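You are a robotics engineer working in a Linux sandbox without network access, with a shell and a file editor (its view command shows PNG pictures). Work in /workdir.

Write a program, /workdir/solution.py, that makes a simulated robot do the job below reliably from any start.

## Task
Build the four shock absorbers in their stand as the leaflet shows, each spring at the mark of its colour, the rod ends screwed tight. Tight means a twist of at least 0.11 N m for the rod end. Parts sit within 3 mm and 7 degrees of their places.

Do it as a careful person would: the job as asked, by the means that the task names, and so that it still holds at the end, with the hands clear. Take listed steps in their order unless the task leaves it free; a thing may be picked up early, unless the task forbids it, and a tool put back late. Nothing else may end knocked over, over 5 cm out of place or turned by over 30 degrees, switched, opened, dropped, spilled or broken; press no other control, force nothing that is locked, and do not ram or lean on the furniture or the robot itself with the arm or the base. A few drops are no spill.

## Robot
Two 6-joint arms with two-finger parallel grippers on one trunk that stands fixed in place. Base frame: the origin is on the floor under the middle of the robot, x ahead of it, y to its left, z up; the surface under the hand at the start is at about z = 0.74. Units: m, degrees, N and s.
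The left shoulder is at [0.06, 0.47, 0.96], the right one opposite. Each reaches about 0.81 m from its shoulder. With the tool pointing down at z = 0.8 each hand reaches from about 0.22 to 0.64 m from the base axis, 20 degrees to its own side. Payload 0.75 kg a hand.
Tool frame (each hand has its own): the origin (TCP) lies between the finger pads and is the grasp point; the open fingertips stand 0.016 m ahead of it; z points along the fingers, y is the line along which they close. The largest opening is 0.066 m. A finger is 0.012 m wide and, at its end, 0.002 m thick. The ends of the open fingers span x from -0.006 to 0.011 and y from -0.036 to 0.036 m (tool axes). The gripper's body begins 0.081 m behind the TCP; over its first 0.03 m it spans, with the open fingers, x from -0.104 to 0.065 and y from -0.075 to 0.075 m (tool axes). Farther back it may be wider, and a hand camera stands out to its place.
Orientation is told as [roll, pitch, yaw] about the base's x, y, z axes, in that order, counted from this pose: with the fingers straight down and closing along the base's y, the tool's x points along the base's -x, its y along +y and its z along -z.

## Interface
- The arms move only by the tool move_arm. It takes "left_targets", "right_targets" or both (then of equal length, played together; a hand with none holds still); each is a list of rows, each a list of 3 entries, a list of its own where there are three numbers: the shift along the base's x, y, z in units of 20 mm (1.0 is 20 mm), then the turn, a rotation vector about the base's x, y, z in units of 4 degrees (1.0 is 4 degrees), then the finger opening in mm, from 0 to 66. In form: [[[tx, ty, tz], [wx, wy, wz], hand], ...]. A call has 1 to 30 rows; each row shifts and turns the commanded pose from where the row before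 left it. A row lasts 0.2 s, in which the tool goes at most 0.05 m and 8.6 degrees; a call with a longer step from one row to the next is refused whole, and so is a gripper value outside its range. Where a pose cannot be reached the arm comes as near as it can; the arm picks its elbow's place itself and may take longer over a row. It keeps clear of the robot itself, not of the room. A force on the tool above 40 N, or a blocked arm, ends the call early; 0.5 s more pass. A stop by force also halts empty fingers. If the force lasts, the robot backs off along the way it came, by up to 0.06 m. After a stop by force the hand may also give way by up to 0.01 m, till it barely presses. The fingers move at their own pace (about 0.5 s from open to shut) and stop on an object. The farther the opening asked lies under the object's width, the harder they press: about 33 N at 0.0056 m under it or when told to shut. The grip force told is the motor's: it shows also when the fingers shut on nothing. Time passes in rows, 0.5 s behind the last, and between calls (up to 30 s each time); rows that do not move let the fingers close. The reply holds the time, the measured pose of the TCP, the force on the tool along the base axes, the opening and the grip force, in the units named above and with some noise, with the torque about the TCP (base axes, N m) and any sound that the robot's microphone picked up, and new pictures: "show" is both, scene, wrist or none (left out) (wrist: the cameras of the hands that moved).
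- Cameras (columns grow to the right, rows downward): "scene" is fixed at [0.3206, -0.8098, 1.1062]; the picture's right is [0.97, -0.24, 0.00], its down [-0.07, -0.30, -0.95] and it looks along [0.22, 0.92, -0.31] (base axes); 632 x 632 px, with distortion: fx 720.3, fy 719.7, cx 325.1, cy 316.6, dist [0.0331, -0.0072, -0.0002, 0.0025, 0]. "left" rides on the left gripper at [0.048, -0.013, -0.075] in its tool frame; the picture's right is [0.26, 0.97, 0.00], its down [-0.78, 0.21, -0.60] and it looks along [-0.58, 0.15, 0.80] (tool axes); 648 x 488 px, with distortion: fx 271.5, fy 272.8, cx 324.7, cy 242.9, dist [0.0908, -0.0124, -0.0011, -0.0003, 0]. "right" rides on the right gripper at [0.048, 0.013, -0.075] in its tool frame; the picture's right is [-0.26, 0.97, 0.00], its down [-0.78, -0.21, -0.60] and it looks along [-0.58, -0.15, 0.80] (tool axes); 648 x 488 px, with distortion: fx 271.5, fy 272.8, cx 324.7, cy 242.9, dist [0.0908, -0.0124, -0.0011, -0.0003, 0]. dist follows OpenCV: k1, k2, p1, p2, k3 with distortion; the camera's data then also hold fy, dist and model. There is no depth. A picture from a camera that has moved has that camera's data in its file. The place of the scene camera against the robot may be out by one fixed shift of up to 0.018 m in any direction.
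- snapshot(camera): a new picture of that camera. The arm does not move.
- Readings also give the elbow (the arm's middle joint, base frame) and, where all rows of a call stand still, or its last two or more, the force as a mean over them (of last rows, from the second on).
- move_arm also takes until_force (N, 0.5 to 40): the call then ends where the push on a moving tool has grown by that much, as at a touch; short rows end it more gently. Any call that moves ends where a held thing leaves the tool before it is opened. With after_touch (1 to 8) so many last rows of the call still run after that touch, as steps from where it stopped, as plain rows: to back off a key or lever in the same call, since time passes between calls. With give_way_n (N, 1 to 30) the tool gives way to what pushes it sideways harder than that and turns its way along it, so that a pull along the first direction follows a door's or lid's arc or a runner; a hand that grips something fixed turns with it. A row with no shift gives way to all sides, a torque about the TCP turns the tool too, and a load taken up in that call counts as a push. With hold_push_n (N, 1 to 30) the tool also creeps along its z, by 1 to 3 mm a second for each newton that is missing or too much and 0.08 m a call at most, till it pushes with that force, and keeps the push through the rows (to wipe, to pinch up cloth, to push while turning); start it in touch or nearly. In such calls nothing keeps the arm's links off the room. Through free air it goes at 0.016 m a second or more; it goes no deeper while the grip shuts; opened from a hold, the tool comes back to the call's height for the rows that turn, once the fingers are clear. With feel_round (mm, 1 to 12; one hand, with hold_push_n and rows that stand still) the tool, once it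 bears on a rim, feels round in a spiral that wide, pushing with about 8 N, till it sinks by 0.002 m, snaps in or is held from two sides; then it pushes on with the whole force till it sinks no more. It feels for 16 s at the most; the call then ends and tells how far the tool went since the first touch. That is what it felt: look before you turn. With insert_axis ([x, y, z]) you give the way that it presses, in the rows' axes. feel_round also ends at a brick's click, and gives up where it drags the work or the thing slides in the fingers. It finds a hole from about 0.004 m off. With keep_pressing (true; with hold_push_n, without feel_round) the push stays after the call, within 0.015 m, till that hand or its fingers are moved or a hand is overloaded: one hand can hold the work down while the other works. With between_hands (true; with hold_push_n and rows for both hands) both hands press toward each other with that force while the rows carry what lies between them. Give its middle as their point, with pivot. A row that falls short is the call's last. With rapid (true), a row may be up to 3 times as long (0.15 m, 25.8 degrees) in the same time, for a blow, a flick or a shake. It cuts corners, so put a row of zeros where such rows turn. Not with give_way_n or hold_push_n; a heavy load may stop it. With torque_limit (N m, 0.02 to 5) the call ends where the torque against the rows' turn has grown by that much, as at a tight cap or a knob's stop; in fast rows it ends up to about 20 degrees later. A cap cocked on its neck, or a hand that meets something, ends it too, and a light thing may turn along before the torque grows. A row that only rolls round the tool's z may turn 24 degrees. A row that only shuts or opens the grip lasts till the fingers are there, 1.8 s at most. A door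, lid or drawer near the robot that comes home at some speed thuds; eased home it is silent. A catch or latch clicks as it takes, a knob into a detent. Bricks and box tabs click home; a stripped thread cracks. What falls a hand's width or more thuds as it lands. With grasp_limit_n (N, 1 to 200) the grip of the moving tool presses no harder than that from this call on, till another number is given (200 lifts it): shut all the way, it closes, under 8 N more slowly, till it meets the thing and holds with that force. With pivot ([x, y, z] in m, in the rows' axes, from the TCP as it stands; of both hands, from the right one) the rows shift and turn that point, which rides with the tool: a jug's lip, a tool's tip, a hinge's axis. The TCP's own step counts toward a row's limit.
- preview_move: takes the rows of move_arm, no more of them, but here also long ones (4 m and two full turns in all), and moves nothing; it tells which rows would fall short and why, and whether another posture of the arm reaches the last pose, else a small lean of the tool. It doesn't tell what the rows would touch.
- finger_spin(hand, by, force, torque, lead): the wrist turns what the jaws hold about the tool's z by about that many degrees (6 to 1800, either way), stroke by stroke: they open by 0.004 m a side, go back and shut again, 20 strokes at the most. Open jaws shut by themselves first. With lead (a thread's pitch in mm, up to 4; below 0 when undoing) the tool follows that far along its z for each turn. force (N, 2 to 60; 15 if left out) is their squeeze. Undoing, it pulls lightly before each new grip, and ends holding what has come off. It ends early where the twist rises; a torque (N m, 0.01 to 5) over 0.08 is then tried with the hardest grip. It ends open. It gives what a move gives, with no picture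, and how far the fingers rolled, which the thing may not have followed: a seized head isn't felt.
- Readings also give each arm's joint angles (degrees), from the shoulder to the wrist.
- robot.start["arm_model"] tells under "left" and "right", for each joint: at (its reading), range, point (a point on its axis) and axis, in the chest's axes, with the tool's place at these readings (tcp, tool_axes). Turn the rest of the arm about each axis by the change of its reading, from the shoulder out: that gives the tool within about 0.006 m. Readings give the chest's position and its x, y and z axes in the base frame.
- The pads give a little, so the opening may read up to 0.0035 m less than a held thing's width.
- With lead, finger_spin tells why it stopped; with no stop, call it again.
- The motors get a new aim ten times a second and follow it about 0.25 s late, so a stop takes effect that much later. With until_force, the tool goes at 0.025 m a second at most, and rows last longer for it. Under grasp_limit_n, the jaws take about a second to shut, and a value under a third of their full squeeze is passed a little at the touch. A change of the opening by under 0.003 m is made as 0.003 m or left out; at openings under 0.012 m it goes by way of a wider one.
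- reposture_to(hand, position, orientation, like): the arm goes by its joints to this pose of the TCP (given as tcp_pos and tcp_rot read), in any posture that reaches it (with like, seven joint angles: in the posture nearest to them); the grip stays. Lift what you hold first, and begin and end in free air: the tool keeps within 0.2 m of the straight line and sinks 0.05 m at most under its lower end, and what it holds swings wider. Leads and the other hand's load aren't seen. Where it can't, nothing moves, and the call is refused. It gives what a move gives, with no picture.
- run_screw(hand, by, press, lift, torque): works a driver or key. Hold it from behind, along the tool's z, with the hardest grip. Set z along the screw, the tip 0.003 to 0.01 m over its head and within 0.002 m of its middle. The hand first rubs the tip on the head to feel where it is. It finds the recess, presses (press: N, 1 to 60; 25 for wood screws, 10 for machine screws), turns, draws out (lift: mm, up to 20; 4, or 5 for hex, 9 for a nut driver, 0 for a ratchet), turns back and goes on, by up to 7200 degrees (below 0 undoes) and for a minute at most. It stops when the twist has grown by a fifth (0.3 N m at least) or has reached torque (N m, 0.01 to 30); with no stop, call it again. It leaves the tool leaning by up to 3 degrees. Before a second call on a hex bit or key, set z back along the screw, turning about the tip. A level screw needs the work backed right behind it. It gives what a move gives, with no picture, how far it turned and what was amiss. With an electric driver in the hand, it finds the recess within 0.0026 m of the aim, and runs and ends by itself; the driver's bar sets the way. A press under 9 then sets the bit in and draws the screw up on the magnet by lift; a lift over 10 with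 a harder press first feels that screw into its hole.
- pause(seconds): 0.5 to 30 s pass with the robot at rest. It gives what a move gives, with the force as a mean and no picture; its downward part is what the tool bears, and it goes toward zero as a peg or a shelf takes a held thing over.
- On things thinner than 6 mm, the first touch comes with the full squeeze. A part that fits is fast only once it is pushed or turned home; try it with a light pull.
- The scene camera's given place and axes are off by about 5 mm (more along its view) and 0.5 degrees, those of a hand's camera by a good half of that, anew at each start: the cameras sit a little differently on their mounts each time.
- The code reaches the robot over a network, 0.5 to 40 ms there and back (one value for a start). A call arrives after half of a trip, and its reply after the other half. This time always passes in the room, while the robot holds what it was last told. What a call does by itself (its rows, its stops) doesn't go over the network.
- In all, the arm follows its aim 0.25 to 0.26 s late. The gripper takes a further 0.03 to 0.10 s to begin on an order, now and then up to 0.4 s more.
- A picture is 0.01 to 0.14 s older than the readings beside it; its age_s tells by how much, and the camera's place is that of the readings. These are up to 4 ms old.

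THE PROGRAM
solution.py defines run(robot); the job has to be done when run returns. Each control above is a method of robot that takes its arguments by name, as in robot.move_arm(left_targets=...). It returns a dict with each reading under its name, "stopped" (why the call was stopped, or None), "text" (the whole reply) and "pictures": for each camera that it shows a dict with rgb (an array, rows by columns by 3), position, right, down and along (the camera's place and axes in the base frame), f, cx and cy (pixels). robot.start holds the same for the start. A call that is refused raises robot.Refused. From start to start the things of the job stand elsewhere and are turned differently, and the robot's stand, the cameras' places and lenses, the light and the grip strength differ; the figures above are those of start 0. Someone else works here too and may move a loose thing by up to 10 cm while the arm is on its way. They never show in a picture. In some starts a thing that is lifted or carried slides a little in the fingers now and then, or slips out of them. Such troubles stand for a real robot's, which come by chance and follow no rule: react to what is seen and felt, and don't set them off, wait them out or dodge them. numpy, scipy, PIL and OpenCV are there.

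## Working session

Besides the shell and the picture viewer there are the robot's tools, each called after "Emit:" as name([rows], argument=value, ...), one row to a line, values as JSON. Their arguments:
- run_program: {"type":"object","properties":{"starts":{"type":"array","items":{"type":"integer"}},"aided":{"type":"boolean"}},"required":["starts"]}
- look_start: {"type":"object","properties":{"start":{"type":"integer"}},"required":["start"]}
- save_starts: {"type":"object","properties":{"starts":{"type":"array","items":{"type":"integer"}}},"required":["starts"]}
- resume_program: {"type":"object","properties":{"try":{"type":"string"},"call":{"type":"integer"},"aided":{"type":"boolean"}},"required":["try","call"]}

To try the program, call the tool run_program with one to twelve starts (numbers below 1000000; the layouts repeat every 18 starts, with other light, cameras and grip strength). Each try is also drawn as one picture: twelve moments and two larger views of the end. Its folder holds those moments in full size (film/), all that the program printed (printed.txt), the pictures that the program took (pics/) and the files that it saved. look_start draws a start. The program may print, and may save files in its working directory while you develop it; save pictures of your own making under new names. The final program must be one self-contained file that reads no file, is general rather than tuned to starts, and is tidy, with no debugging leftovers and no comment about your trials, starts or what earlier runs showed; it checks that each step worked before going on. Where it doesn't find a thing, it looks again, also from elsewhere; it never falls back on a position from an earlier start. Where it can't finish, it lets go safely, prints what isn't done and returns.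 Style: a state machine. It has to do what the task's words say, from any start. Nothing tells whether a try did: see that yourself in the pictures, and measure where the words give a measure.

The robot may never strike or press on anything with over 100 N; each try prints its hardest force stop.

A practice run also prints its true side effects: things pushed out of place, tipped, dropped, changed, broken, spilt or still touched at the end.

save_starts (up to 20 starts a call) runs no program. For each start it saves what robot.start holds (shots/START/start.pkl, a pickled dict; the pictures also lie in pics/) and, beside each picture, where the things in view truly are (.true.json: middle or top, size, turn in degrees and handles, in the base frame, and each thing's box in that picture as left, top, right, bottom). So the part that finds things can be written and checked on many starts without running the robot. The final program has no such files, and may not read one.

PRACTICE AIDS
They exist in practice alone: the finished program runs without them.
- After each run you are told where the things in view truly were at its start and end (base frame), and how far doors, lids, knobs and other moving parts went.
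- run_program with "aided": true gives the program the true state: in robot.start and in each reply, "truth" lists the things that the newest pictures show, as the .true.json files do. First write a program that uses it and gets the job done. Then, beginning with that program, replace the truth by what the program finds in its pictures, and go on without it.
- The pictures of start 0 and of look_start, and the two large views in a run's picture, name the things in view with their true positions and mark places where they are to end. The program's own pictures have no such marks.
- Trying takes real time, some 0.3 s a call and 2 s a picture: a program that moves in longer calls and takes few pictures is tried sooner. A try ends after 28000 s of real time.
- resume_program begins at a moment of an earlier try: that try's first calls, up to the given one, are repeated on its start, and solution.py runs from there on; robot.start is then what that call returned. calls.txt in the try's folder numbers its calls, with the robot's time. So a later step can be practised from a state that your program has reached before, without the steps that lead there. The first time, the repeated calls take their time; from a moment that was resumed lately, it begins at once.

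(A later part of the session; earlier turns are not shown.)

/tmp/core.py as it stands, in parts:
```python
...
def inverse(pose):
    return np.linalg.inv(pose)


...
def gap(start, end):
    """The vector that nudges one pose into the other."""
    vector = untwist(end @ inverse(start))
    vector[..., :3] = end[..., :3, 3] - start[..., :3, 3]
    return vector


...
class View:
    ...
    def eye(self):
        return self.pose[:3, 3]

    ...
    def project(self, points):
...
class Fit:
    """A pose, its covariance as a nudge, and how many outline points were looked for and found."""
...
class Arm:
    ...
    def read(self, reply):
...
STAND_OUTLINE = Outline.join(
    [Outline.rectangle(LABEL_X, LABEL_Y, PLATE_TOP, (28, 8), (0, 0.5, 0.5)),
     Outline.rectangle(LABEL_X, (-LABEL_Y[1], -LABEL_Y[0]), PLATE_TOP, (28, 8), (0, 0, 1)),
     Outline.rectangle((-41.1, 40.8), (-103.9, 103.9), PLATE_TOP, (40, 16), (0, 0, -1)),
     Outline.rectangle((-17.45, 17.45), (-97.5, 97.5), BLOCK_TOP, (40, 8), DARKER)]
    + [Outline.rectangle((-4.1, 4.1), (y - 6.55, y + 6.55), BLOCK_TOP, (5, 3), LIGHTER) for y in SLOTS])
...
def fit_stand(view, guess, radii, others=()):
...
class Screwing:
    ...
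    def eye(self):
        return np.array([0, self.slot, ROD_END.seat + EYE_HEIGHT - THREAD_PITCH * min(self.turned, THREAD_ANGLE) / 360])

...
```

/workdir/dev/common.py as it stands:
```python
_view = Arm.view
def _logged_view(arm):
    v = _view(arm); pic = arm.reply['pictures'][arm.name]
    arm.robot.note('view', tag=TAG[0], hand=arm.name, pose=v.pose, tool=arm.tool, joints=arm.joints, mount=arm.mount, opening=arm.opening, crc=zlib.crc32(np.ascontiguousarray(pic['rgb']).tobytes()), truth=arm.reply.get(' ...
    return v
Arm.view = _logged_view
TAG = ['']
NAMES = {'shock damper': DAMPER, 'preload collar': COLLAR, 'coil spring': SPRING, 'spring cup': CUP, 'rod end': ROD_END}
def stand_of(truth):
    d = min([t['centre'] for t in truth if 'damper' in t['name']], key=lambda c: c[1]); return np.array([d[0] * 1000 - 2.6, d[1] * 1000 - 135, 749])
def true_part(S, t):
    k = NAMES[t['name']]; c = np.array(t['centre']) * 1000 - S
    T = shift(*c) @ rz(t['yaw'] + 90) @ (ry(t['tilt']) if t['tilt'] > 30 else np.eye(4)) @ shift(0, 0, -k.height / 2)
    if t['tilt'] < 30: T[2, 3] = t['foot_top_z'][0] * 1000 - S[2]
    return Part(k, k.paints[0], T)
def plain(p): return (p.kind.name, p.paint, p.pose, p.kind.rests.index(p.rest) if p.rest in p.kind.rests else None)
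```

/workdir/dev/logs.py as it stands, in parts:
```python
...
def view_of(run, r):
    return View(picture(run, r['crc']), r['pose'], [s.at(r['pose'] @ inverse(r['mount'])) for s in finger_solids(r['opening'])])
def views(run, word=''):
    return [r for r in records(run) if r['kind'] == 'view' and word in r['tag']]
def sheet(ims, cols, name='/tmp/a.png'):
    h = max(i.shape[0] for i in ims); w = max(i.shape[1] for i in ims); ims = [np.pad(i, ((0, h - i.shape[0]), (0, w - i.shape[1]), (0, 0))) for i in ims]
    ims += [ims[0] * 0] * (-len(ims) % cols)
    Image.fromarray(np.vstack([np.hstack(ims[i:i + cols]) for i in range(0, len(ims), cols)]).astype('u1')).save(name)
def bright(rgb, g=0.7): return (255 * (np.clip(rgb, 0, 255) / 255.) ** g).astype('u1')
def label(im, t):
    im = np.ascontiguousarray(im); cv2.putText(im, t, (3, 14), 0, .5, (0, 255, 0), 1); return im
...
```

View /workdir/runs/038_start14/film.png

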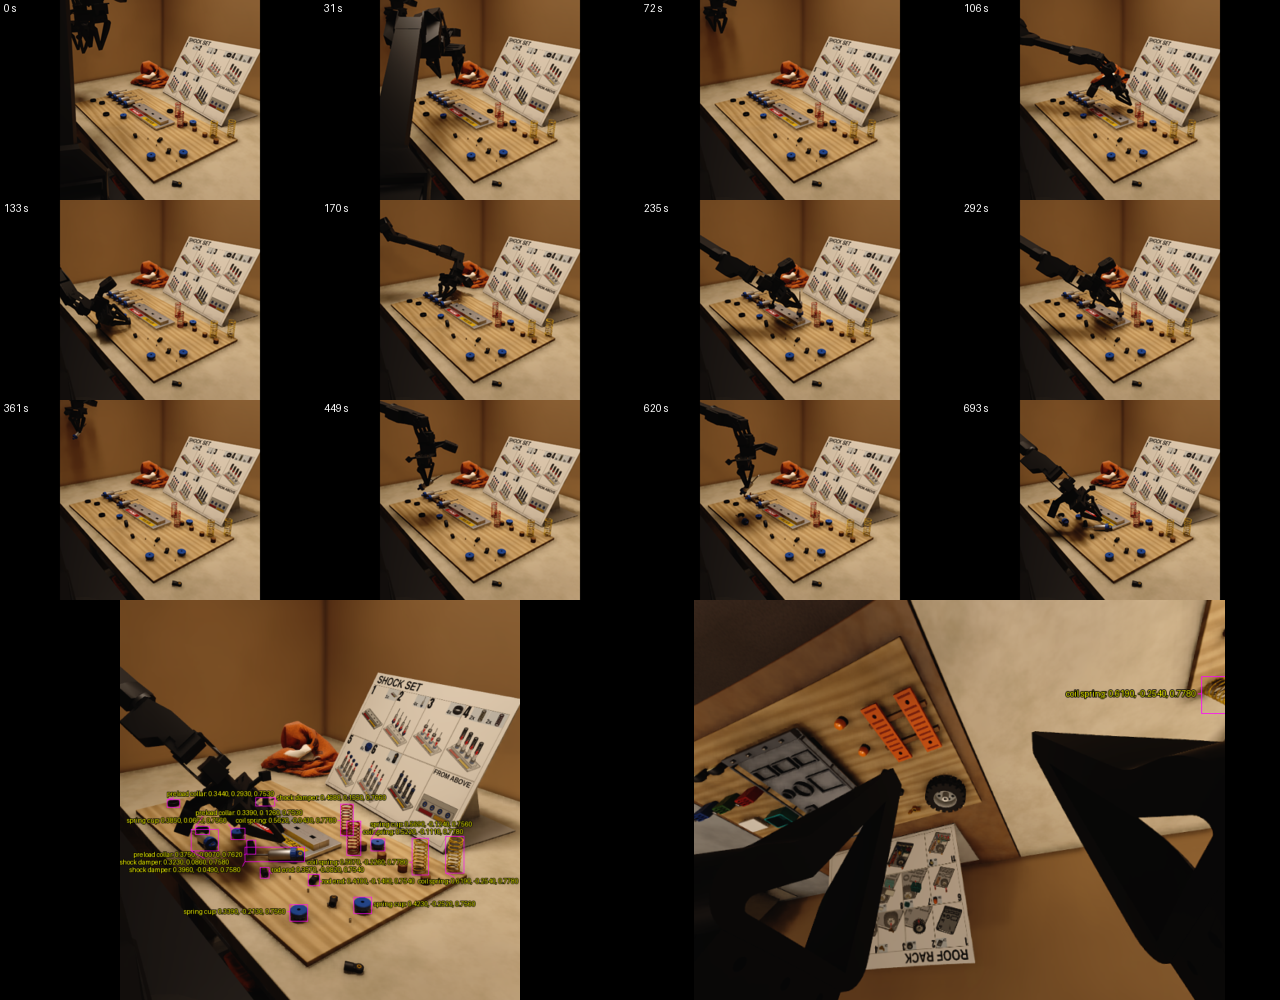

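```bash
cd /workdir && for s in 2; do echo "=== $s"; awk '/^APPROACH/{p=($0 ~ /damper/)} p' runs/038_start$s/trace.txt | cut -c1-130 | head -150; done
```

```text
=== 2
APPROACH n45 t143 left damper slot -72 cost 2.6 at [-39. 183.  17.] t90 pick 33a put 57u
  track [ 1.6 -1.9  0.7] a1 rest0 true [-1.3  1.5 -0.4] t90 y-90.0
PICK n47 t169
  land 6 [ 0.5  0.1 -0.1] trim [0.1 0.3 0.5 0.1 0.3 0.1]
  descend 22.0/21.5 [-0.   0.6  0.9]
  held w16.6 share 0.65/195 d[-0.4 -0.1  1. ] pitch 0.8 tilt 91.1  true [-0.5  1.6  0.9] t90 y-90.0
CARRY n58 t186
  sight [ 0.5  0.1 -0.4]
  held w16.6 share 0.76/196 d[-0.9  0.3  1.9] pitch 0.8 tilt 0.1  true [-1.1 -0.   0.7] t1 y-89.0
FIT n59 t191
  land 8 [-0.4  0.8  0.7] trim [0.1 0.1 0.4 0.2 0.2 0.2]
  press 4.8 1.3' 1.4' 2.5' 2.9' 2.8' 0.7' foot [1.  0.1 9.4]
  released true [ 0.6  0.  -0. ] t0 y-89.0
CHOOSE n78 t217

APPROACH n78 t217 left damper slot -24 cost 3.0 at [-39. 231.  17.] t90 pick 26a put 64u
  track [ 0.7 -0.4 -0.1] a0 rest0 true [-0.6  0.6  0.6] t90 y-90.0
PICK n79 t222
  descend 22.3/21.7 [-1.2  0.7 -0.3]
  held w16.7 share 0.66/200 d[0.7 0.  0.5] pitch -0.6 tilt 90.1  true [-0.3  0.8  0.7] t91 y-91.0
CARRY n87 t235
  sight [ 0.4  0.  -0.3]
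  held w16.7 share 0.69/201 d[1.  0.1 1.8] pitch -1.2 tilt 0.6  true [-1.4 -0.2  1.7] t1 y-89.0
FIT n88 t241
  press 4.1 -0.1' -0.0' foot [ 0.7 -1.1 20.2]
  sight [ 0.  -0.1 -0. ]
  held w16.7 share 0.73/201 d[0.6 0.1 0.9] pitch 0.7 tilt 1.8  true [-1.2 -0.3  0.9] t1 y-90.0
  land 6 [ 0.2  0.4 -0.4] trim [0.1 0.1 0.2 0.1 0.4 0.1]
  press 5.4 0.8' 2.2' 2.8' 2.3' 2.1' foot [1.  0.4 9.1]
  released true [0.6 0.  0. ] t0 y-89.0
CHOOSE n113 t274

APPROACH n113 t274 left damper slot 24 cost 3.1 at [-39. 279.  17.] t90 pick 26a put 64u
  track [ 0.1 -0.6 -1.6] a0 rest0 true [0.  0.8 2. ] t90 y-90.0
PICK n114 t280
  descend 21.5/21.3 [ 0.1 -0.3 -0.2]
  held w16.6 share 0.72/202 d[ 0.4 -0.2 -0.3] pitch -1.2 tilt 89.0  true [1.1 0.8 0.8] t90 y-90.0
CARRY n123 t294
  sight [ 0.1  0.  -0.1]
  held w16.6 share 0.72/200 d[-0.3  0.1 -0.6] pitch 0.3 tilt 1.5  true [-1.6  0.1  1.2] t0 y-91.0
FIT n124 t300
  land 6 [ 0.6 -0.2  0.2] trim [0.1 0.2 0.1 0.1 0.3 0.2]
  press 4.7 2.2' 2.5' 2.4' 2.7' 1.6' foot [ 1.4 -0.2  9.1]
  released true [0.6 0.  0. ] t0 y-91.0
CHOOSE n140 t320

APPROACH n140 t320 left damper slot 72 cost 3.2 at [-39. 135.  17.] t90 pick 26a put 64u
  track [ 0.9 -0.7 -0.7] a0 rest0 true [-0.4  0.7  1.3] t90 y-90.0
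PICK n141 t326
  descend 22.6/21.5 [-1.7  1.3 -1.5]
  held w16.7 share 0.75/199 d[ 1.  -0.  -0.4] pitch -2.1 tilt 88.2  true [-0.1  0.8  0.3] t90 y-90.0
CARRY n149 t339
  sight False
  held w16.7 share 0.69/200 d[0.7 0.1 0.6] pitch 0.3 tilt 2.4  true [-0.8 -0.4  0.8] t2 y-90.0
  sight False
  sight False
  held w16.7 share 0.71/199 d[0.8 0.2 1.2] pitch -0.4 tilt 0.8  true [-1.7 -0.2  1.5] t1 y-90.0
  sight False
  sight False
  held w16.7 share 0.70/200 d[0.7 0.1 0.7] pitch 0.2 tilt 0.8  true [-1.7  0.6  1.5] t0 y-90.0
  sight False
  sight False
  held w16.7 share 0.70/198 d[0.9 0.  0.2] pitch -0.7 tilt 0.9  true [-0.4 -0.   1.8] t1 y-89.0
  sight False
  SETBACK the held part can't be brought to its place
RECOVER n157 t375
CARRY n161 t381
  sight False
  held w16.7 share 0.64/200 d[0.8 0.1 0.6] pitch 0.3 tilt 1.0  true [-1.  -0.3  1.7] t0 y-89.0
  sight False
  sight False
  held w16.7 share 0.70/201 d[0.9 0.1 1. ] pitch -0.1 tilt 0.3  true [-1.2  0.   1.9] t1 y-89.0
  sight False
  sight False
  held w16.7 share 0.73/201 d[1.  0.2 1. ] pitch -0.1 tilt 0.0  true [-0.8  0.1  1.9] t0 y-89.0
  sight False
  sight False
  held w16.7 share 0.68/201 d[0.9 0.1 0.8] pitch 0.5 tilt 0.5  true [-1.3 -0.2  1.6] t0 y-89.0
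  sight False
  SETBACK the held part can't be brought to its place
RECOVER n169 t417
CARRY n173 t423
  sight False
  held w16.7 share 0.73/200 d[0.7 0.1 0.7] pitch -0.2 tilt 94.1  true [-0.1  0.5  0.8] t95 y-75.0
SET_DOWN n174 t428
  press 2.2' 2.1' 3.1' 1.4' 0.2' 0.2' foot [-201.    46.8   12.6]
CHOOSE n186 t443

APPROACH n186 t443 left damper slot 72 cost 0.3 at [-190.   50.   13.] t95 pick 33a put 62u
  track [0.4 0.6 3.3] a6 rest0 true [-0.4  1.1 -3.8] t95 y-75.0
PICK n187 t445
  descend 21.2/21.2 [ 0.1  0.4 -0. ]
  held w16.6 share 0.74/195 d[-0.4 -0.2  1.7] pitch 1.3 tilt 90.1  true [-0.6  0.9 -1.9] t95 y-75.0
CARRY n195 t459
  sight False
  held w16.6 share 0.75/196 d[-0.6 -0.2  1.9] pitch 2.8 tilt 1.3  true [1.5 0.1 1.6] t4 y-92.0
  sight False
  sight False
  held w16.6 share 0.78/197 d[-0.4 -0.3  1.7] pitch 2.4 tilt 0.4  true [1.7 0.6 0.7] t3 y-91.0
  sight False
  sight False
  held w16.6 share 0.77/197 d[-0.4 -0.3  1.7] pitch 2.4 tilt 0.3  true [1.8 0.1 1.3] t3 y-91.0
  sight False
  sight False
  held w16.6 share 0.77/197 d[-0.3 -0.3  1.6] pitch 2.2 tilt 0.4  true [1.7 0.4 0.5] t3 y-91.0
  sight False
  SETBACK the held part can't be brought to its place
RECOVER n203 t494
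CARRY n207 t500
  sight False
  held w16.6 share 0.74/196 d[ 1.  -0.6 -0.3] pitch -0.2 tilt 2.5  true [4.4 0.4 1.5] t3 y-91.0
  sight False
  sight False
  held w16.6 share 0.72/197 d[ 0.1 -0.5  0.5] pitch 1.7 tilt 2.0  true [3.  0.4 0. ] t6 y-91.0
  sight False
  sight False
  held w16.6 share 0.75/197 d[-0.1 -0.3  1.7] pitch 2.3 tilt 0.5  true [1.9 0.5 1.5] t4 y-91.0
  sight False
  sight False
  held w16.6 share 0.76/197 d[-0.2 -0.3  1.9] pitch 2.5 tilt 0.2  true [ 1.6 -0.   0.9] t3 y-91.0
  sight False
  SETBACK the held part can't be brought to its place
RECOVER n215 t534
CARRY n219 t540
  sight False
  held w16.6 share 0.76/196 d[-0.1 -0.3  1.7] pitch 1.9 tilt 94.0  true [-0.4  1.  -2.2] t98 y-44.0
SET_DOWN n220 t545
  press 1.5' 2.5' 1.7' -0.0' 0.4' foot [-189.5   26.9   16.1]
CHOOSE n232 t560

APPROACH n232 t560 left damper slot 72 cost 0.1 at [-182.   35.   13.] t95 pick 33a put 62u
  track [-0.4  0.1  4.2] a7 rest0 true [ 0.5  0.  -2.7] t91 y-44.0
PICK n233 t562
  descend 20.2/21.1 1.4/0.9 [ 3.  -2.4 -0. ]
  held w16.6 share 0.70/195 d[ 0.1 -0.3  1.1] pitch 0.0 tilt 88.7  true [-0.5  0.2 -1.5] t91 y-41.0
CARRY n242 t578
  sight False
  held w16.6 share 0.71/193 d[-0.6  0.1  2.4] pitch 2.0 tilt 2.4  true [-0.1  0.   1.3] t2 y-66.0
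  sight False
  sight False
  held w16.6 share 0.75/194 d[-0.5  0.   2.4] pitch 1.9 tilt 0.5  true [-0.2 -0.5  1. ] t1 y-65.0
  sight False
  sight False
  held w16.6 share 0.72/194 d[-0.4 -0.   2.5] pitch 1.8 tilt 0.3  true [-1.1  0.3  0.7] t0 y-65.0
  sight False
  sight False
  held w16.6 share 0.71/194 d[-0.3 -0.1  2.4] pitch 1.8 tilt 0.1  true [-0.7 -0.4  1.6] t0 y-65.0
  sight False
  SETBACK the held part can't be brought to its place
RECOVER n250 t612
```

```bash
cd /workdir && cat src/40_stand.py src/65_moves.py; cat dev/logs.py
```

```text
# ---------------------------------------------------------------- the stand

BOARD_HEIGHT = 749.0
PLATE_TOP, BLOCK_TOP = 8.2, 20.8
SLOTS = (-72.0, -24.0, 24.0, 72.0)
LABEL_X, LABEL_Y = (-38.75, -21.6), (6.0, 90.0)
STAND_BLOCK = box((-17.45, 17.45), (-97.5, 97.5), (0, BLOCK_TOP))
STAND_PLATE = box((-41.1, 40.8), (-103.9, 103.9), (0, PLATE_TOP))
STAND_OUTLINE = Outline.join(
    [Outline.rectangle(LABEL_X, LABEL_Y, PLATE_TOP, (28, 8), (0, 0.5, 0.5)),
     Outline.rectangle(LABEL_X, (-LABEL_Y[1], -LABEL_Y[0]), PLATE_TOP, (28, 8), (0, 0, 1)),
     Outline.rectangle((-41.1, 40.8), (-103.9, 103.9), PLATE_TOP, (40, 16), (0, 0, -1)),
     Outline.rectangle((-17.45, 17.45), (-97.5, 97.5), BLOCK_TOP, (40, 8), DARKER)]
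    + [Outline.rectangle((-4.1, 4.1), (y - 6.55, y + 6.55), BLOCK_TOP, (5, 3), LIGHTER) for y in SLOTS])


def search_labels(view, reach, turns, sizes):
    """Match the red and the yellow mark against the picture laid flat; gives the stand's pose."""
    cell = 2.0
    smooth = cv2.GaussianBlur(view.rgb, (0, 0), 1) + 8
    red = np.clip(np.log(smooth[..., 0] / smooth[..., 1]) - 0.3, 0, 0.8)
    yellow = np.clip(np.log(smooth[..., 1] / smooth[..., 2]) - 0.6, 0, 0.8) * (red < 0.2)
    ticks = np.arange(-reach - 120, reach + 121, cell)
    grid = np.stack(np.meshgrid(ticks, ticks, [PLATE_TOP], indexing="ij"), -1)[:, :, 0]
    pixels = view.project(grid)
    inside = ((pixels > 0) & (pixels < view.rgb.shape[1::-1])).all(-1)
    flats = [sample(layer, pixels) * inside for layer in (red, yellow)]
    ticks = np.arange(-120, 121, cell)
    patch = np.stack(np.meshgrid(ticks, ticks, [0], indexing="ij"), -1)[:, :, 0]
    best = (-np.inf, None)
    for turn, size in itertools.product(turns, sizes):
        own = carry(rz(-turn), patch) / size
        scores = []
        for flat, side in zip(flats, (1, -1)):
            outside = np.maximum(abs(own[..., 0] - np.mean(LABEL_X)) - np.ptp(LABEL_X) / 2,
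                                 abs(side * own[..., 1] - np.mean(LABEL_Y)) - np.ptp(LABEL_Y) / 2)
            inner, rim = outside < 0, (outside > 1) & (outside < 8)
            kernel = (inner / inner.sum() - rim / rim.sum()).astype(np.float32)
            scores.append(cv2.matchTemplate(flat.astype(np.float32), kernel, cv2.TM_CCORR))
        score = np.minimum(*scores) + 0.5 * sum(scores)
        i, j = np.unravel_index(np.argmax(score), score.shape)
        if score[i, j] > best[0]:
            place = np.array([i * cell - reach, j * cell - reach, 0])
            best = (score[i, j], shift(*(view.eye + (place - view.eye) / size)) @ rz(turn))
    return best[1]


def fit_stand(view, guess, radii, others=()):
    def visible(pose):
        outline = STAND_OUTLINE.at(pose)
        outline = outline[~STAND_BLOCK.at(pose).hides(view.eye, outline.points, -0.2)]
        return outline[view.shows(outline.points, others, 2.0)]

    return fit_outline(view, visible, guess, radii)


def sight_stand(arm, view, guess, radii, least, others=()):
    """Take the camera's pose from the stand's edges, if at least so many points show, and teach it to the arm."""
    fit = fit_stand(view, guess, radii, others)
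    change = gap(guess.pose, fit.pose)
    if fit.found < least or fit.share < 0.4 or change @ np.linalg.solve(guess.spread, change) > 16:
        return
    tool = inverse(fit.pose) @ view.pose @ inverse(arm.mount)
    lever = np.eye(6)
    lever[:3, 3:] = np.radians(np.cross(np.eye(3), tool[:3, 3])).T
    arm.model.learn(arm.joints, tool, 4 * lever @ fit.spread @ lever.T)
    view.move_to(arm.tool @ arm.mount)
    view.sighted = True


def stand_slide(view, others):
    """How the stand has slid on the board, if a view shows that it has."""
    guesses = (np.eye(4), search_labels(view, 110, np.arange(-15, 16, 5), (1.0,)))
    fit = max((fit_stand(view, Fit(guess, [8, 8, 1, 0.3, 0.3, 4]), (10, 8, 6, 4, 2.5, 2), others) for guess in guesses),
              key=Fit.merit)
    slide, slots = shift(*fit.pose[:2, 3], 0) @ rz(yaw_of(fit.pose[:3, 0])), box_corners([0], SLOTS, [0])
    return slide if fit.merit() > 70 and length(carry(slide, slots) - slots).max() > 1.3 else None


# ---------------------------------------------------------------- moves of parts

HOVER = 35.0
ENTRY_ROOM = 9.0
PICK_RISES = (0, 15, HOVER)
PICK_GAPS = ((16.0, 0.0), (8.0, 2.5))
RELEASE_GAP = 9.0
REGRASP = 4.0
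SPOTS = box_corners(np.arange(-160, 121, 10), np.arange(-270, 271, 10), [0])
BETWEEN_ARMS = (-90, 0, 0)
OUT_OF_THE_WAY = ((-70, 230, 0), (-30, -210, 0))


def free_spots(balls, near, count):
    """Places on the board, well apart and near a point, with room to set a part down."""
    spots = SPOTS[length(SPOTS - near) < 125]
    room = (length(spots[:, None, :2] - balls[:, :2]) - balls[:, 3]).min(1)
    chosen = []
    for index in np.argsort(0.15 * length(spots - near) - np.minimum(room, 55)):
        if room[index] > 26 and all(length(spots[index] - spot) > 45 for spot in chosen):
            chosen.append(spots[index])
    return chosen[:count]


def poor_sight(arm, tools, kind):
    """Cost of the camera's line of sight: a damper is best measured from the side, the others from above."""
    sight = carry(tools, [PAD_POINT]) - carry(tools, [arm.mount[:3, 3]])
    slope = angle_between(sight[..., 0, :], -UP)
    return np.maximum(75 - slope, 0) / 5 if kind is DAMPER else np.minimum(slope / 45, 1.5) ** 2


class Stop:
    """Poses in which a part may be left, and what it costs to go on from each; rest is None in the stand."""

    def __init__(self, poses, rises, rest=None, onward=0.0):
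        self.poses, self.rises, self.rest, self.onward = poses, rises, rest, np.full(len(poses), onward)

    def rate(self, arm, kind, holds, balls):
        """Cost of reaching each pose with each hold."""
        tools = self.poses[:, None] @ holds
        cost = rate_poses(arm, tools, self.rises, kind.width + RELEASE_GAP, balls)
        return cost if self.rest else cost + poor_sight(arm, tools, kind)


def slot_stop(kind, slot):
    turns = np.array([0.0, 180]) if kind is DAMPER else TURNS
    top = BLOCK_TOP if kind is DAMPER else SHOCK_TOP
    return Stop(shift(0, slot, kind.seat) @ rz(turns), np.linspace(0, top + ENTRY_ROOM - kind.seat, 4))


def bench_stops(rests, spots, onward):
    return [Stop(shift(*spot) @ rz(TURNS[::2]) @ rest.pose, PICK_RISES, rest, onward) for rest in rests for spot in spots]


def with_regrasps(arms, kind, last, rests, balls, penalty):
    """The stop in the stand, and stops on the board valued by the best way on from them."""
    stops = bench_stops(rests, free_spots(balls, BETWEEN_ARMS, 4), np.inf)
    holds = np.concatenate([rest.holds for rest in rests])
    owners = [rest for rest in rests for _ in rest.holds]
    tables = [[stop.rate(arm, kind, holds, balls) for stop in [last] + stops] for arm in arms]
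    for _ in rests:
        onwards = [np.min([(cost + stop.onward[:, None]).min(0) for cost, stop in zip(table, [last] + stops)], 0)
                   for table in tables]
        for index, stop in enumerate(stops, 1):
            own = [owner is stop.rest for owner in owners]
            best = np.min([(table[index] + onward)[:, own].min(1) for table, onward in zip(tables, onwards)], 0)
            best = np.full(len(best), best.min()) if stop.rest.round else np.maximum.reduce(
                [best, np.minimum(np.roll(best, 1), best + 2), np.minimum(np.roll(best, -1), best + 2)])
            stop.onward = best + penalty + (0 if stop.rest.standing else 2)
    return [last] + [stop for stop in stops if np.isfinite(stop.onward).any()]


class Move:
    """An arm takes a part by a grasp and leaves it in a goal pose at one of the stops.

    The hold is the tool's pose in the part's frame.
    """

    def __init__(self, cost, arm=None, part=None, stops=(), grasp=None, hold=None, opening=None, stop=None, goal=None):
        self.cost, self.arm, self.part, self.stops = cost, arm, part, stops
        self.grasp, self.hold, self.opening, self.stop, self.goal = grasp, hold, opening, stop, goal
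        self.mishaps = 0


def departure(keep, tools):
    """Cost of giving up a planned tool pose for these."""
    return 0 if keep is None else np.minimum(length(gap(keep, tools)[..., 3:]) / 5, 3)


def best_stops(arm, kind, holds, stops, balls, keep=None):
    """For each hold the least cost of leaving the part somewhere, with the stop and the pose."""
    costs = np.concatenate([stop.rate(arm, kind, holds, balls) + stop.onward[:, None]
                            + departure(keep, stop.poses[:, None] @ holds) for stop in stops])
    choices = [(stop, pose) for stop in stops for pose in stop.poses]
    return costs.min(0), [choices[index] for index in costs.argmin(0)]


def pick_costs(arm, part, grasps, balls):
    return np.array([rate_poses(arm, grasps, PICK_RISES, part.kind.width + room, balls) + extra
                     for room, extra in PICK_GAPS]) + 8 * abs(grasps[..., 2, 1])


def best_move(arms, part, stops, balls, keep=None):
    """The cheapest move of a resting part to one of the stops; a grasp like the one to keep is favoured."""
    best = Move(np.inf)
    for arm, side in itertools.product(arms, part.sides):
        grasps = side.grasps(TURNS)
        costs = pick_costs(arm, part, grasps, balls) + departure(keep, grasps)
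        usable = np.nonzero(np.isfinite(costs).any((0, 1)))[0]
        if not len(usable) or not stops:
            continue
        holds = inverse(side.pose) @ grasps[0, usable]
        onward, choices = best_stops(arm, part.kind, holds, stops, balls)
        costs = costs[..., usable] + onward
        room, turn, lean = np.unravel_index(np.argmin(costs), costs.shape)
        if costs.min() < best.cost:
            best = Move(costs.min(), arm, part, stops, grasps[turn, usable[lean]], holds[lean],
                        part.kind.width + PICK_GAPS[room][0], *choices[lean])
    return best


def ease_of_taking(arms, part, balls):
    return min(pick_costs(arm, part, side.grasps(TURNS[::2]), balls).min() for arm in arms for side in part.sides)


def next_move(arms, parts, slot, obstacles, penalty):
    """The best move that brings one of the parts into the slot, or on its way there."""
    kind = parts[0].kind
    last = slot_stop(kind, slot)
    penalty += 20 * (kind is DAMPER)
    for rests in ([], kind.rests[:1], kind.rests)[:len(kind.rests) + 1]:
        stops = with_regrasps(arms, kind, last, rests, obstacles(), penalty) if rests else [last]
        move = min((best_move(arms, part, stops, obstacles(part)) for part in parts), key=lambda move: move.cost)
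        if move.cost < penalty + (14 if rests else 2):
            break
    return move


def move_aside(arms, part, obstacles, keep_free=NO_BALLS):
    """The best move that leaves a part out of the way and within easy reach, upright if it can be."""
    balls = np.vstack([obstacles(part), keep_free])
    spots = [spot for near in OUT_OF_THE_WAY for spot in free_spots(balls, near, 3)]
    stops = bench_stops(part.kind.rests[:1], spots, 0.0) + bench_stops([part.rest], spots, REGRASP)
    return best_move(arms, part, stops, obstacles(part))

import glob, pickle, zlib, json, os, sys
import numpy as np
from PIL import Image
exec(open('/workdir/dev/core_loader.py').read())
def records(run):
    f = open(run + '/log.pkl', 'rb'); o = []
    while True:
        try: o.append(pickle.load(f))
        except Exception: return o
_idx = {}
def picture(run, crc):
    if run not in _idx:
        c = run + '/crc.json'
        if not os.path.exists(c):
            json.dump({zlib.crc32(np.array(Image.open(p).convert('RGB')).tobytes()): p for p in glob.glob(run + '/pics/*.png')}, open(c, 'w'))
        _idx[run] = json.load(open(c))
    p = _idx[run][str(crc)]; d = json.load(open(p[:-3] + 'json')); d['rgb'] = np.array(Image.open(p).convert('RGB')); return d
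def view_of(run, r):
    return View(picture(run, r['crc']), r['pose'], [s.at(r['pose'] @ inverse(r['mount'])) for s in finger_solids(r['opening'])])
def views(run, word=''):
    return [r for r in records(run) if r['kind'] == 'view' and word in r['tag']]
def sheet(ims, cols, name='/tmp/a.png'):
    h = max(i.shape[0] for i in ims); w = max(i.shape[1] for i in ims); ims = [np.pad(i, ((0, h - i.shape[0]), (0, w - i.shape[1]), (0, 0))) for i in ims]
    ims += [ims[0] * 0] * (-len(ims) % cols)
    Image.fromarray(np.vstack([np.hstack(ims[i:i + cols]) for i in range(0, len(ims), cols)]).astype('u1')).save(name)
def bright(rgb, g=0.7): return (255 * (np.clip(rgb, 0, 255) / 255.) ** g).astype('u1')
def label(im, t):
    im = np.ascontiguousarray(im); cv2.putText(im, t, (3, 14), 0, .5, (0, 255, 0), 1); return im
def crop(v, P, half, size=400, pts=None, g=0.7):
    """upright perspective crop around a world point, half width in mm"""
    P = np.array(P, float); f = unit(P - v.eye); a = unit(np.cross(f, UP)); b = np.cross(f, a); t = np.linspace(-half, half, size)
    uv = v.project(P + a * t[None, :, None] + b * t[:, None, None]).astype('f4')
    im = bright(cv2.remap(v.rgb, uv[..., 0], uv[..., 1], cv2.INTER_CUBIC), g)
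    for Q, col in pts or []:
        if not len(Q): continue
        d = np.atleast_2d(Q) - v.eye; d = d / (d @ f)[:, None] * length(P - v.eye)
        for x, y in zip(d @ a, d @ b): cv2.circle(im, (int(round((x + half) / 2 / half * (size - 1) * 16)), int(round((y + half) / 2 / half * (size - 1) * 16))), 14, col, -1, cv2.LINE_AA, 4)
    return im
def flat(v, T, half, z0, z1, res=0.1, g=0.7, grid=5):
    """picture laid on the plane through a part's axis that faces the camera"""
    e = carry(inverse(T), v.eye); a = unit(np.array([-e[1], e[0], 0])); u = np.arange(-half, half, res); w = np.arange(z1, z0, -res)
    uv = v.project(carry(T, (a * u[None, :, None] + UP * w[:, None, None]).reshape(-1, 3))).reshape(len(w), len(u), 2).astype('f4')
    im = bright(cv2.remap(v.rgb, uv[..., 0], uv[..., 1], cv2.INTER_CUBIC), g)
    for k in range(int(np.ceil(z0 / grid)) * grid, int(z1), grid):
        y = int(round((z1 - k) / res)); im[y - 1:y, ::4] = (0, 255, 0); cv2.putText(im, str(k), (0, y - 2), 0, .4, (0, 255, 0))
    for k in range(-int(half // grid) * grid, int(half), grid): im[::4, int(round((k + half) / res))] = (0, 255, 0)
    return im
def replay(run, n0, n1):
    """joint commands (integrated from the rows) and readings between two calls, from the checkpoint at n0"""
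    import types
    G = globals()
    if 'restore' not in G:
        src = open('/workdir/dev/common.py').read() + open('/workdir/dev/harness.py').read() + open('/workdir/dev/common.py').read(); exec(src[src.index('def restore'):].split('_view = Arm.view')[0], G)
    for k, v in G.items():
        if isinstance(v, type): setattr(sys.modules['sol'], k, v)
    B, state = restore(None, run + '/ck/%04d.pkl' % n0); out = []; cmd = {a.name: links(a.sign, a.command)[3] for a in B.arms}
    for r in records(run):
        if r['kind'] == 'call' and n0 < r['n'] <= n1 and r['name'] == 'move_arm':
            a = [a for a in B.arms if a.name + '_targets' in r['args']][0]; rows = r['args'][a.name + '_targets']
            for t, w, g in rows: cmd[a.name] = nudged(cmd[a.name], np.r_[np.array(t) * 20, np.array(w) * 4])
            a.read(r['rep']); out.append(dict(n=r['n'], arm=a, q=a.joints.copy(), cmd=joints_for(a.sign, cmd[a.name]), rows=len(rows), grip=g, rep=r['rep'], tool=a.tool))
    return B, out
def plot(series, title='', size=(480, 170), ylim=None, marks=()):
    """series: [(x, y, colour)]"""
    w, h = size; im = np.full((h, w, 3), 255, 'u1'); X = np.concatenate([s[0] for s in series]); Y = np.concatenate([s[1] for s in series])
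    x0, x1 = X.min(), X.max() + 1e-9; y0, y1 = ylim or (np.nanmin(Y), np.nanmax(Y) + 1e-9); step = 10 ** np.floor(np.log10((y1 - y0) / 1.5))
    px = lambda x: int(30 + (x - x0) / (x1 - x0) * (w - 35)); py = lambda y: int(h - 5 - (np.clip(y, y0, y1) - y0) / (y1 - y0) * (h - 10))
    if (y1 - y0) / step > 8: step *= 2
    for y in np.arange(np.ceil(y0 / step) * step, y1, step):
        cv2.line(im, (30, py(y)), (w, py(y)), (0, 0, 0) if abs(y) < 1e-9 else (215, 215, 215)); cv2.putText(im, '%g' % round(y, 6), (0, py(y) + 4), 0, .35, (0, 0, 0))
    for x, t in marks: cv2.putText(im, t, (px(x), h - 2), 0, .3, (0, 120, 0))
    for x, y, c in series:
        for a, b in zip(x, y):
            if np.isfinite(b): cv2.circle(im, (px(a), py(b)), 1, c, -1)
    cv2.putText(im, title, (35, 12), 0, .42, (0, 130, 0)); return im
```

```bash
cd /workdir && export OMP_NUM_THREADS=1 OPENBLAS_NUM_THREADS=1 && cat > /tmp/v1.py <<'E'
exec(open('/workdir/dev/logs.py').read())
run='runs/038_start2'
V=[r for r in views(run,'CARRY') if 149<=r['n']<=153]
ims=[]
for r in V[:2]:
    v=view_of(run,r); im=bright(v.rgb)
    o=STAND_OUTLINE
    for p in v.project(o.points): 
        if np.isfinite(p).all() and abs(p).max()<2000: cv2.circle(im,tuple(int(x) for x in p),1,(0,255,0),-1)
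    ims.append(label(im,str(r['n'])))
    f=fit_stand(v,Fit(np.eye(4),[2,2,1.5,.6,.6,.6]),(6,4,2.5,2)); print(r['n'],f.found,f.sought,f.share,gap(np.eye(4),f.pose).round(1), v.eye.round(), (r['pose']@inverse(r['mount']))[:3,3].round())
sheet(ims,2)
E
python /tmp/v1.py; cat src/60_plan.py
```

```text
150 29 55 0.5272727272727272 [ 0.5 -0.1  0.1 -0.2 -0.8 -0.2] [-97.  58.  72.] [-7. 72. 78.]
151 25 99 0.25252525252525254 [-0.1  4.1 -0.3  0.  -0.1 -0.2] [-178.   80.  215.] [-127.   66.  141.]
# ---------------------------------------------------------------- planning

PARKED = np.array([-10.0, 0, 95, 0, 80, 0])
BODY_MARGIN = 5.0
AMPLE = 20.0
OVER_PARTS = 72.0
TURNS = np.arange(0, 360, 7.5)
NO_BALLS = np.zeros((0, 4))


def clearance(tools, opening, balls, load=NO_BALLS, tip_allowance=0.0):
    """Room to spare for the hand, and for balls that ride with it, at each of the tool poses."""
    shape = tools.shape[:-2]
    tools = tools.reshape(-1, 4, 4)
    bodies = [(solid, 0.0) for solid in finger_solids(opening)] + [(solid, BODY_MARGIN) for solid in HAND_BODY]
    room = np.full(len(tools), AMPLE)
    backward = inverse(tools)
    for solid, margin in bodies:
        corners = carry(tools, solid.corners)
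        above = corners[..., 2] - ground_at(corners, 3)
        above = np.where((solid.corners[:, 2] > 0) & (above > 0), above + tip_allowance, above)
        before = np.minimum(LEAFLET.distance(corners), TOY.distance(corners))
        room = np.minimum(room, np.minimum(above, before).min(-1) - margin)
        low, high = corners.min(1) - AMPLE - margin, corners.max(1) + AMPLE + margin
        which, ball = np.nonzero((balls[:, 2] + balls[:, 3] > low[:, 2:]) & (room > 0)[:, None])
        near = np.maximum(low[which] - balls[ball, :3], balls[ball, :3] - high[which]).max(1) < balls[ball, 3]
        which, ball = which[near], ball[near]
        local = carry(backward[which], balls[ball, None, :3])[:, 0]
        np.minimum.at(room, which, solid.distance(local) - balls[ball, 3] - margin)
    for point, radius in zip(load[:, :3], load[:, 3]):
        places = carry(tools, point[None])
        room = np.minimum.reduce([room, (length(places - balls[:, :3]) - balls[:, 3]).min(1) - radius,
                                  (places[..., 2] - ground_at(places))[:, 0] - radius])
    return room.reshape(shape)


def joint_comfort(joints):
    """Zero for a posture well inside the arm's range, rising toward its ends, infinite outside."""
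    inside = np.minimum(joints - JOINT_LOW, JOINT_HIGH - joints)
    cost = (np.clip(1 - inside / [20, 8, 22, 20, 12, 15], 0, 1) ** 2 * [1, 2, 4, 1, 3, 1]).sum(-1)
    return np.where((inside > [0, 0.5, 3, 3, 2, 3]).all(-1), cost, np.inf)


def rate_poses(arm, tools, rises, opening, balls):
    """Cost of tool poses that are approached from straight above; infinite where that can't be done."""
    stack = np.array([raised(tools, rise) for rise in rises])
    joints = arm.model.joints(stack)
    cost = joint_comfort(joints).max(0)
    cost[(abs(np.diff(joints, axis=0)) > 45).any((0, -1)) | (tools[..., 2, 2] > -0.15)] = np.inf
    room = np.full(cost.shape, AMPLE)
    for poses, postures in zip(stack, joints):
        usable = np.isfinite(cost) & (room > 0.5)
        room[usable] = np.minimum.reduce([room[usable], clearance(poses[usable], opening, balls, tip_allowance=AMPLE),
                                          arm.trunk_room(postures[usable]) + 2])
    return cost + np.where(room > 0.5, 6 * np.exp(-np.maximum(room, 0) / 4), np.inf)


def climb(arm, joints, balls, load):
    """Joint path straight up from a posture, till the hand and its load would pass over the parts round about."""
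    tool = arm.model.tool(joints)
    lowest = balls_at(tool, np.vstack([load, [(4, 0, FINGER_TIP, 5)]])) @ [0, 0, 1, -1]
    near = length(balls[:, :2] - carry(tool, PAD_POINT)[:2]) < 30
    level = (balls[near] @ [0, 0, 1, 1] + 5).max(initial=OVER_PARTS)
    path = arm.model.joints(np.array([raised(tool, rise) for rise in np.arange(0, max(level - lowest.min(), 1), 4)]))
    fine = arm.can_reach(path) & (abs(np.diff(path, axis=0, prepend=path[:1])).max(1) < 15)
    return np.vstack([joints, path[1:][np.logical_and.accumulate(fine[1:])]])


def route(arm, start, goal, balls, load):
    """Joint path between postures, arched high enough to pass over everything; None if there is none."""
    time = np.linspace(0, 1, 49)[:, None]
    arch = np.sin(np.pi / 2 * np.clip(np.minimum(time, 1 - time) / 0.35, 0, 1))
    best = (-np.inf, None)
    for lift, fold in ((0, 0), (4, 0), (9, 0), (15, 0), (14, 14), (23, 0), (25, 20), (34, 0), (40, 25)):
        share = time ** 2 * (3 - 2 * time) if lift else time
        path = start + share * (goal - start) + arch * [0, -lift, fold, 0, 0, 0]
        room = np.minimum(clearance(arm.model.tool(path), max(arm.opening, arm.asked), balls, load), arm.trunk_room(path) + 12)
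        ramps = [min(end, 10) - 1.5 + np.cumsum(np.r_[0, length(np.diff(links(arm.sign, way)[3][:, :3, 3], axis=0))]) / 6
                 for end, way in ((room[0], path), (room[-1], path[::-1]))]
        spare = (room - np.minimum(np.minimum(ramps[0], ramps[1][::-1]), 16)).min()
        if spare >= 0:
            return path
        if room.min() > 0 and spare > best[0]:
            best = (spare, path)
    return best[1]


CELLS = box_corners(np.arange(-220, 181, 20), np.arange(-590, 591, 20), [5])
CELLS = CELLS[np.all([solid.distance(CELLS) > 8 for solid in (STAND_PLATE, TOY, LEAFLET)], 0)]


def overlooks(arm, scenery):
    """Postures with the camera above the bench, the camera's place in each, and how well it sees each cell."""
    eyes = box_corners(np.arange(-170, 111, 70), arm.sign * np.arange(75, -500, -60), [245])
    turned = np.concatenate([hanging(arm.sign * heading, tilt, np.arange(-90, 91, 45))
                             for heading, tilt in ((40, 0), (40, 18), (0, 22), (80, 22), (40, 36))])
    tools = np.tile(turned, (len(eyes), 1, 1, 1))
    tools[..., :3, 3] = eyes[:, None] - turned[:, :3, :3] @ arm.mount[:3, 3]
    joints = arm.model.joints(tools)
    which, turn = np.nonzero(joint_comfort(joints) < 1)
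    ticks = np.linspace(-1.2, 1.2, 97)
    ways = box_corners(ticks, ticks, [1])
    free = (abs(ways[:, :2]) < [1.02, 0.78]).all(1)
    for solid in finger_solids(WIDEST):
        free &= ~solid.hides(arm.mount[:3, 3], carry(arm.mount, 300 * ways), 5)
    local = carry(inverse(tools[which, turn] @ arm.mount), CELLS)
    index = np.clip((local[..., :2] / np.maximum(local[..., 2:], 1) + 1.2) * 40 + 0.5, 0, 96).astype(int)
    quality = np.array([np.clip((58 - angle_between(eye - CELLS, UP)) / 16, 0, 1)
                        * ~np.any([solid.hides(eye, CELLS, 5) for solid in scenery], 0) for eye in eyes])
    return joints[which, turn], eyes[which], quality[which] * free.reshape(97, 97)[index[..., 0], index[..., 1]]


def row_view(arm):
    """The posture in which the camera sees the whole row of shock absorbers between the open fingers."""
    tool = hanging(arm.sign * 30, 2)
    tool[:3, 3] = (-178, -arm.sign * 80, 215) - tool[:3, :3] @ arm.mount[:3, 3]
    return arm.model.joints(tool)


def plan_views(arms, wanted, least, balls, scenery, used):
    """Arms and postures that see the cells as often as wanted, and how often they do.

    A view has to add least cells; used holds the camera's places so far, which are not taken twice.
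    """
    options = [overlooks(arm, scenery) for arm in arms]
    owners = [arm for arm, option in zip(arms, options) for _ in option[0]]
    postures, eyes, quality = (np.concatenate(column) for column in zip(*options))
    usable = np.array([tuple(eye) not in used for eye in eyes])
    chosen, seen = [], np.zeros(len(CELLS))
    while True:
        gain = np.minimum(quality, np.maximum(wanted - seen, 0)).sum(1) * usable
        best = np.argmax(gain * (1 - abs(postures[:, 5]) / 900))
        if gain[best] < least:
            break
        arm, usable[best] = owners[best], False
        if min(clearance(arm.model.tool(postures[best]), WIDEST, balls), arm.trunk_room(postures[best]) + 8) > 15:
            chosen.append(best)
            seen += quality[best]
            usable &= (eyes != eyes[best]).any(1)
            used.add(tuple(eyes[best]))
    views = []
    for arm in sorted(arms, key=lambda arm: -abs(arm.joints - PARKED).max()):
        own, last = [index for index in chosen if owners[index] is arm], arm.joints
        while own:
            nearest = min(own, key=lambda index: abs(postures[index] - last).max())
            own.remove(nearest)
            last = postures[nearest]
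            views.append((arm, last))
    return views, seen
```

View /tmp/a.png

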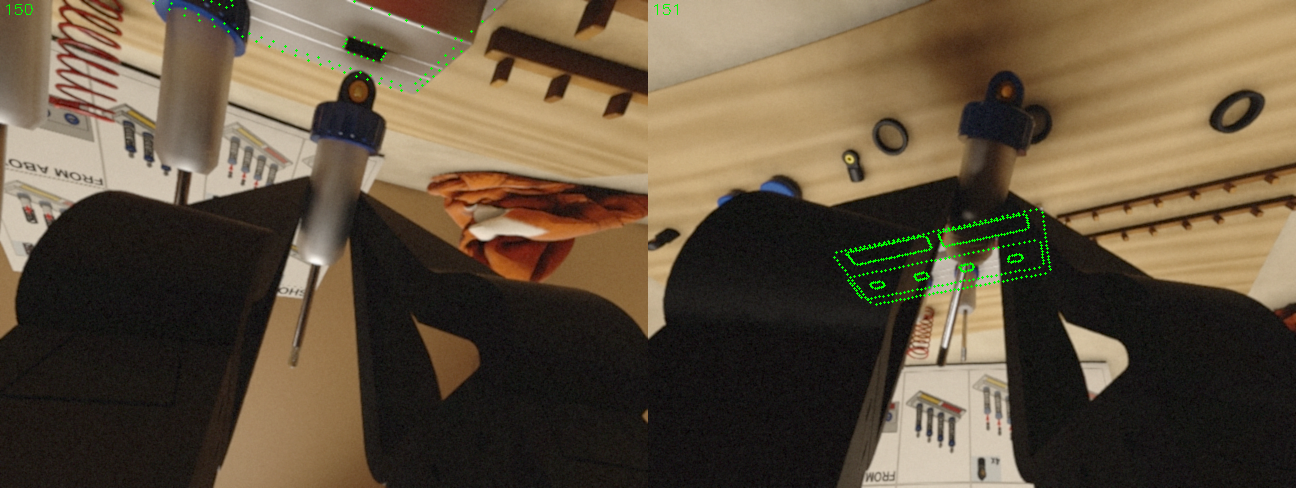

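```bash
cd /workdir && export OMP_NUM_THREADS=1 OPENBLAS_NUM_THREADS=1 && cat dev/stats.py; python dev/stats.py 038 | cut -c1-220
```

```text
import sys, glob, re, collections
tag=sys.argv[1]; T=collections.defaultdict(list); P=collections.defaultdict(list)
for f in sorted(glob.glob('/workdir/runs/%s_start*/trace.txt'%tag), key=lambda f:int(re.findall(r'start(\d+)',f)[0])):
    s=re.findall(r'start(\d+)',f)[0]; kind=''; state=None; t0=0
    for l in open(f):
        m=re.match(r'([A-Z_]+) n(\d+) t(\d+)',l)
        if m:
            if state: T[state].append(int(m[3])-t0)
            state=m[1]; t0=int(m[3])
            if state=='APPROACH': kind=re.search(r'(damper|collar|spring|cup|rod end)',l)[1]
            if state=='FIT': P[kind].append([s])
        if l.startswith('  press') and state=='FIT': P[kind][-1].append(re.sub(r'\s+',' ',l.split('foot')[1].strip()).replace('[ ','['))
for k,v in P.items():
    print(k, len(v), 'first try', sum(len(x)==2 for x in v), '|', '; '.join(' '.join(x) for x in v if len(x)!=2 or '-a' in sys.argv))
print(' '.join('%s %dx%.0f'%(k,len(v),sum(v)/len(v)) for k,v in T.items()))
damper 48 first try 35 | 2 [0.7 -1.1 20.2] [1. 0.4 9.1]; 2 [1.8 -1.1 18.6] [2.4 0.6 18.1] [2.9 -1.3 18.2] [1. -0.7 20.5] [2.9 -1. 18.3] [1.2 -2.3 20.3] [3. -0. 18.1] [4. -0.9 17.9] [3.2 0.7 17.9] [1.1 0.8 20.3] [0.3 -1.2
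collar 42 first try 42 | 
spring 46 first try 42 | 4 [1.6 0.9 47.1] [1.9 1.9 44.9] [0.9 -0.9 45.8] [-0.4 1.3 46.4] [2.8 0.3 47.2] [-0.6 0.1 47.3] [3. 1.6 47.4] [3.2 1.1 50.4] [3.8 3. 50. ] [0.3 2.4 47.7] [-3.1 0.6 48.4] [-1.1 -0.5 48. ] [1.2 -1.1
cup 42 first try 41 | 1 [0.3 1.1 117.4] [-1. 1.9 92.6]
rod end 42 first try 42 | 
CALIBRATE 12x47 SURVEY 21x56 CHOOSE 293x0 APPROACH 244x9 PICK 239x14 INSPECT 91x4 CARRY 277x9 SET_DOWN 24x16 FIT 220x30 RECOVER 46x6 SCREW 38x128 TIGHTEN 37x67 PUT_BACK 4x12
```

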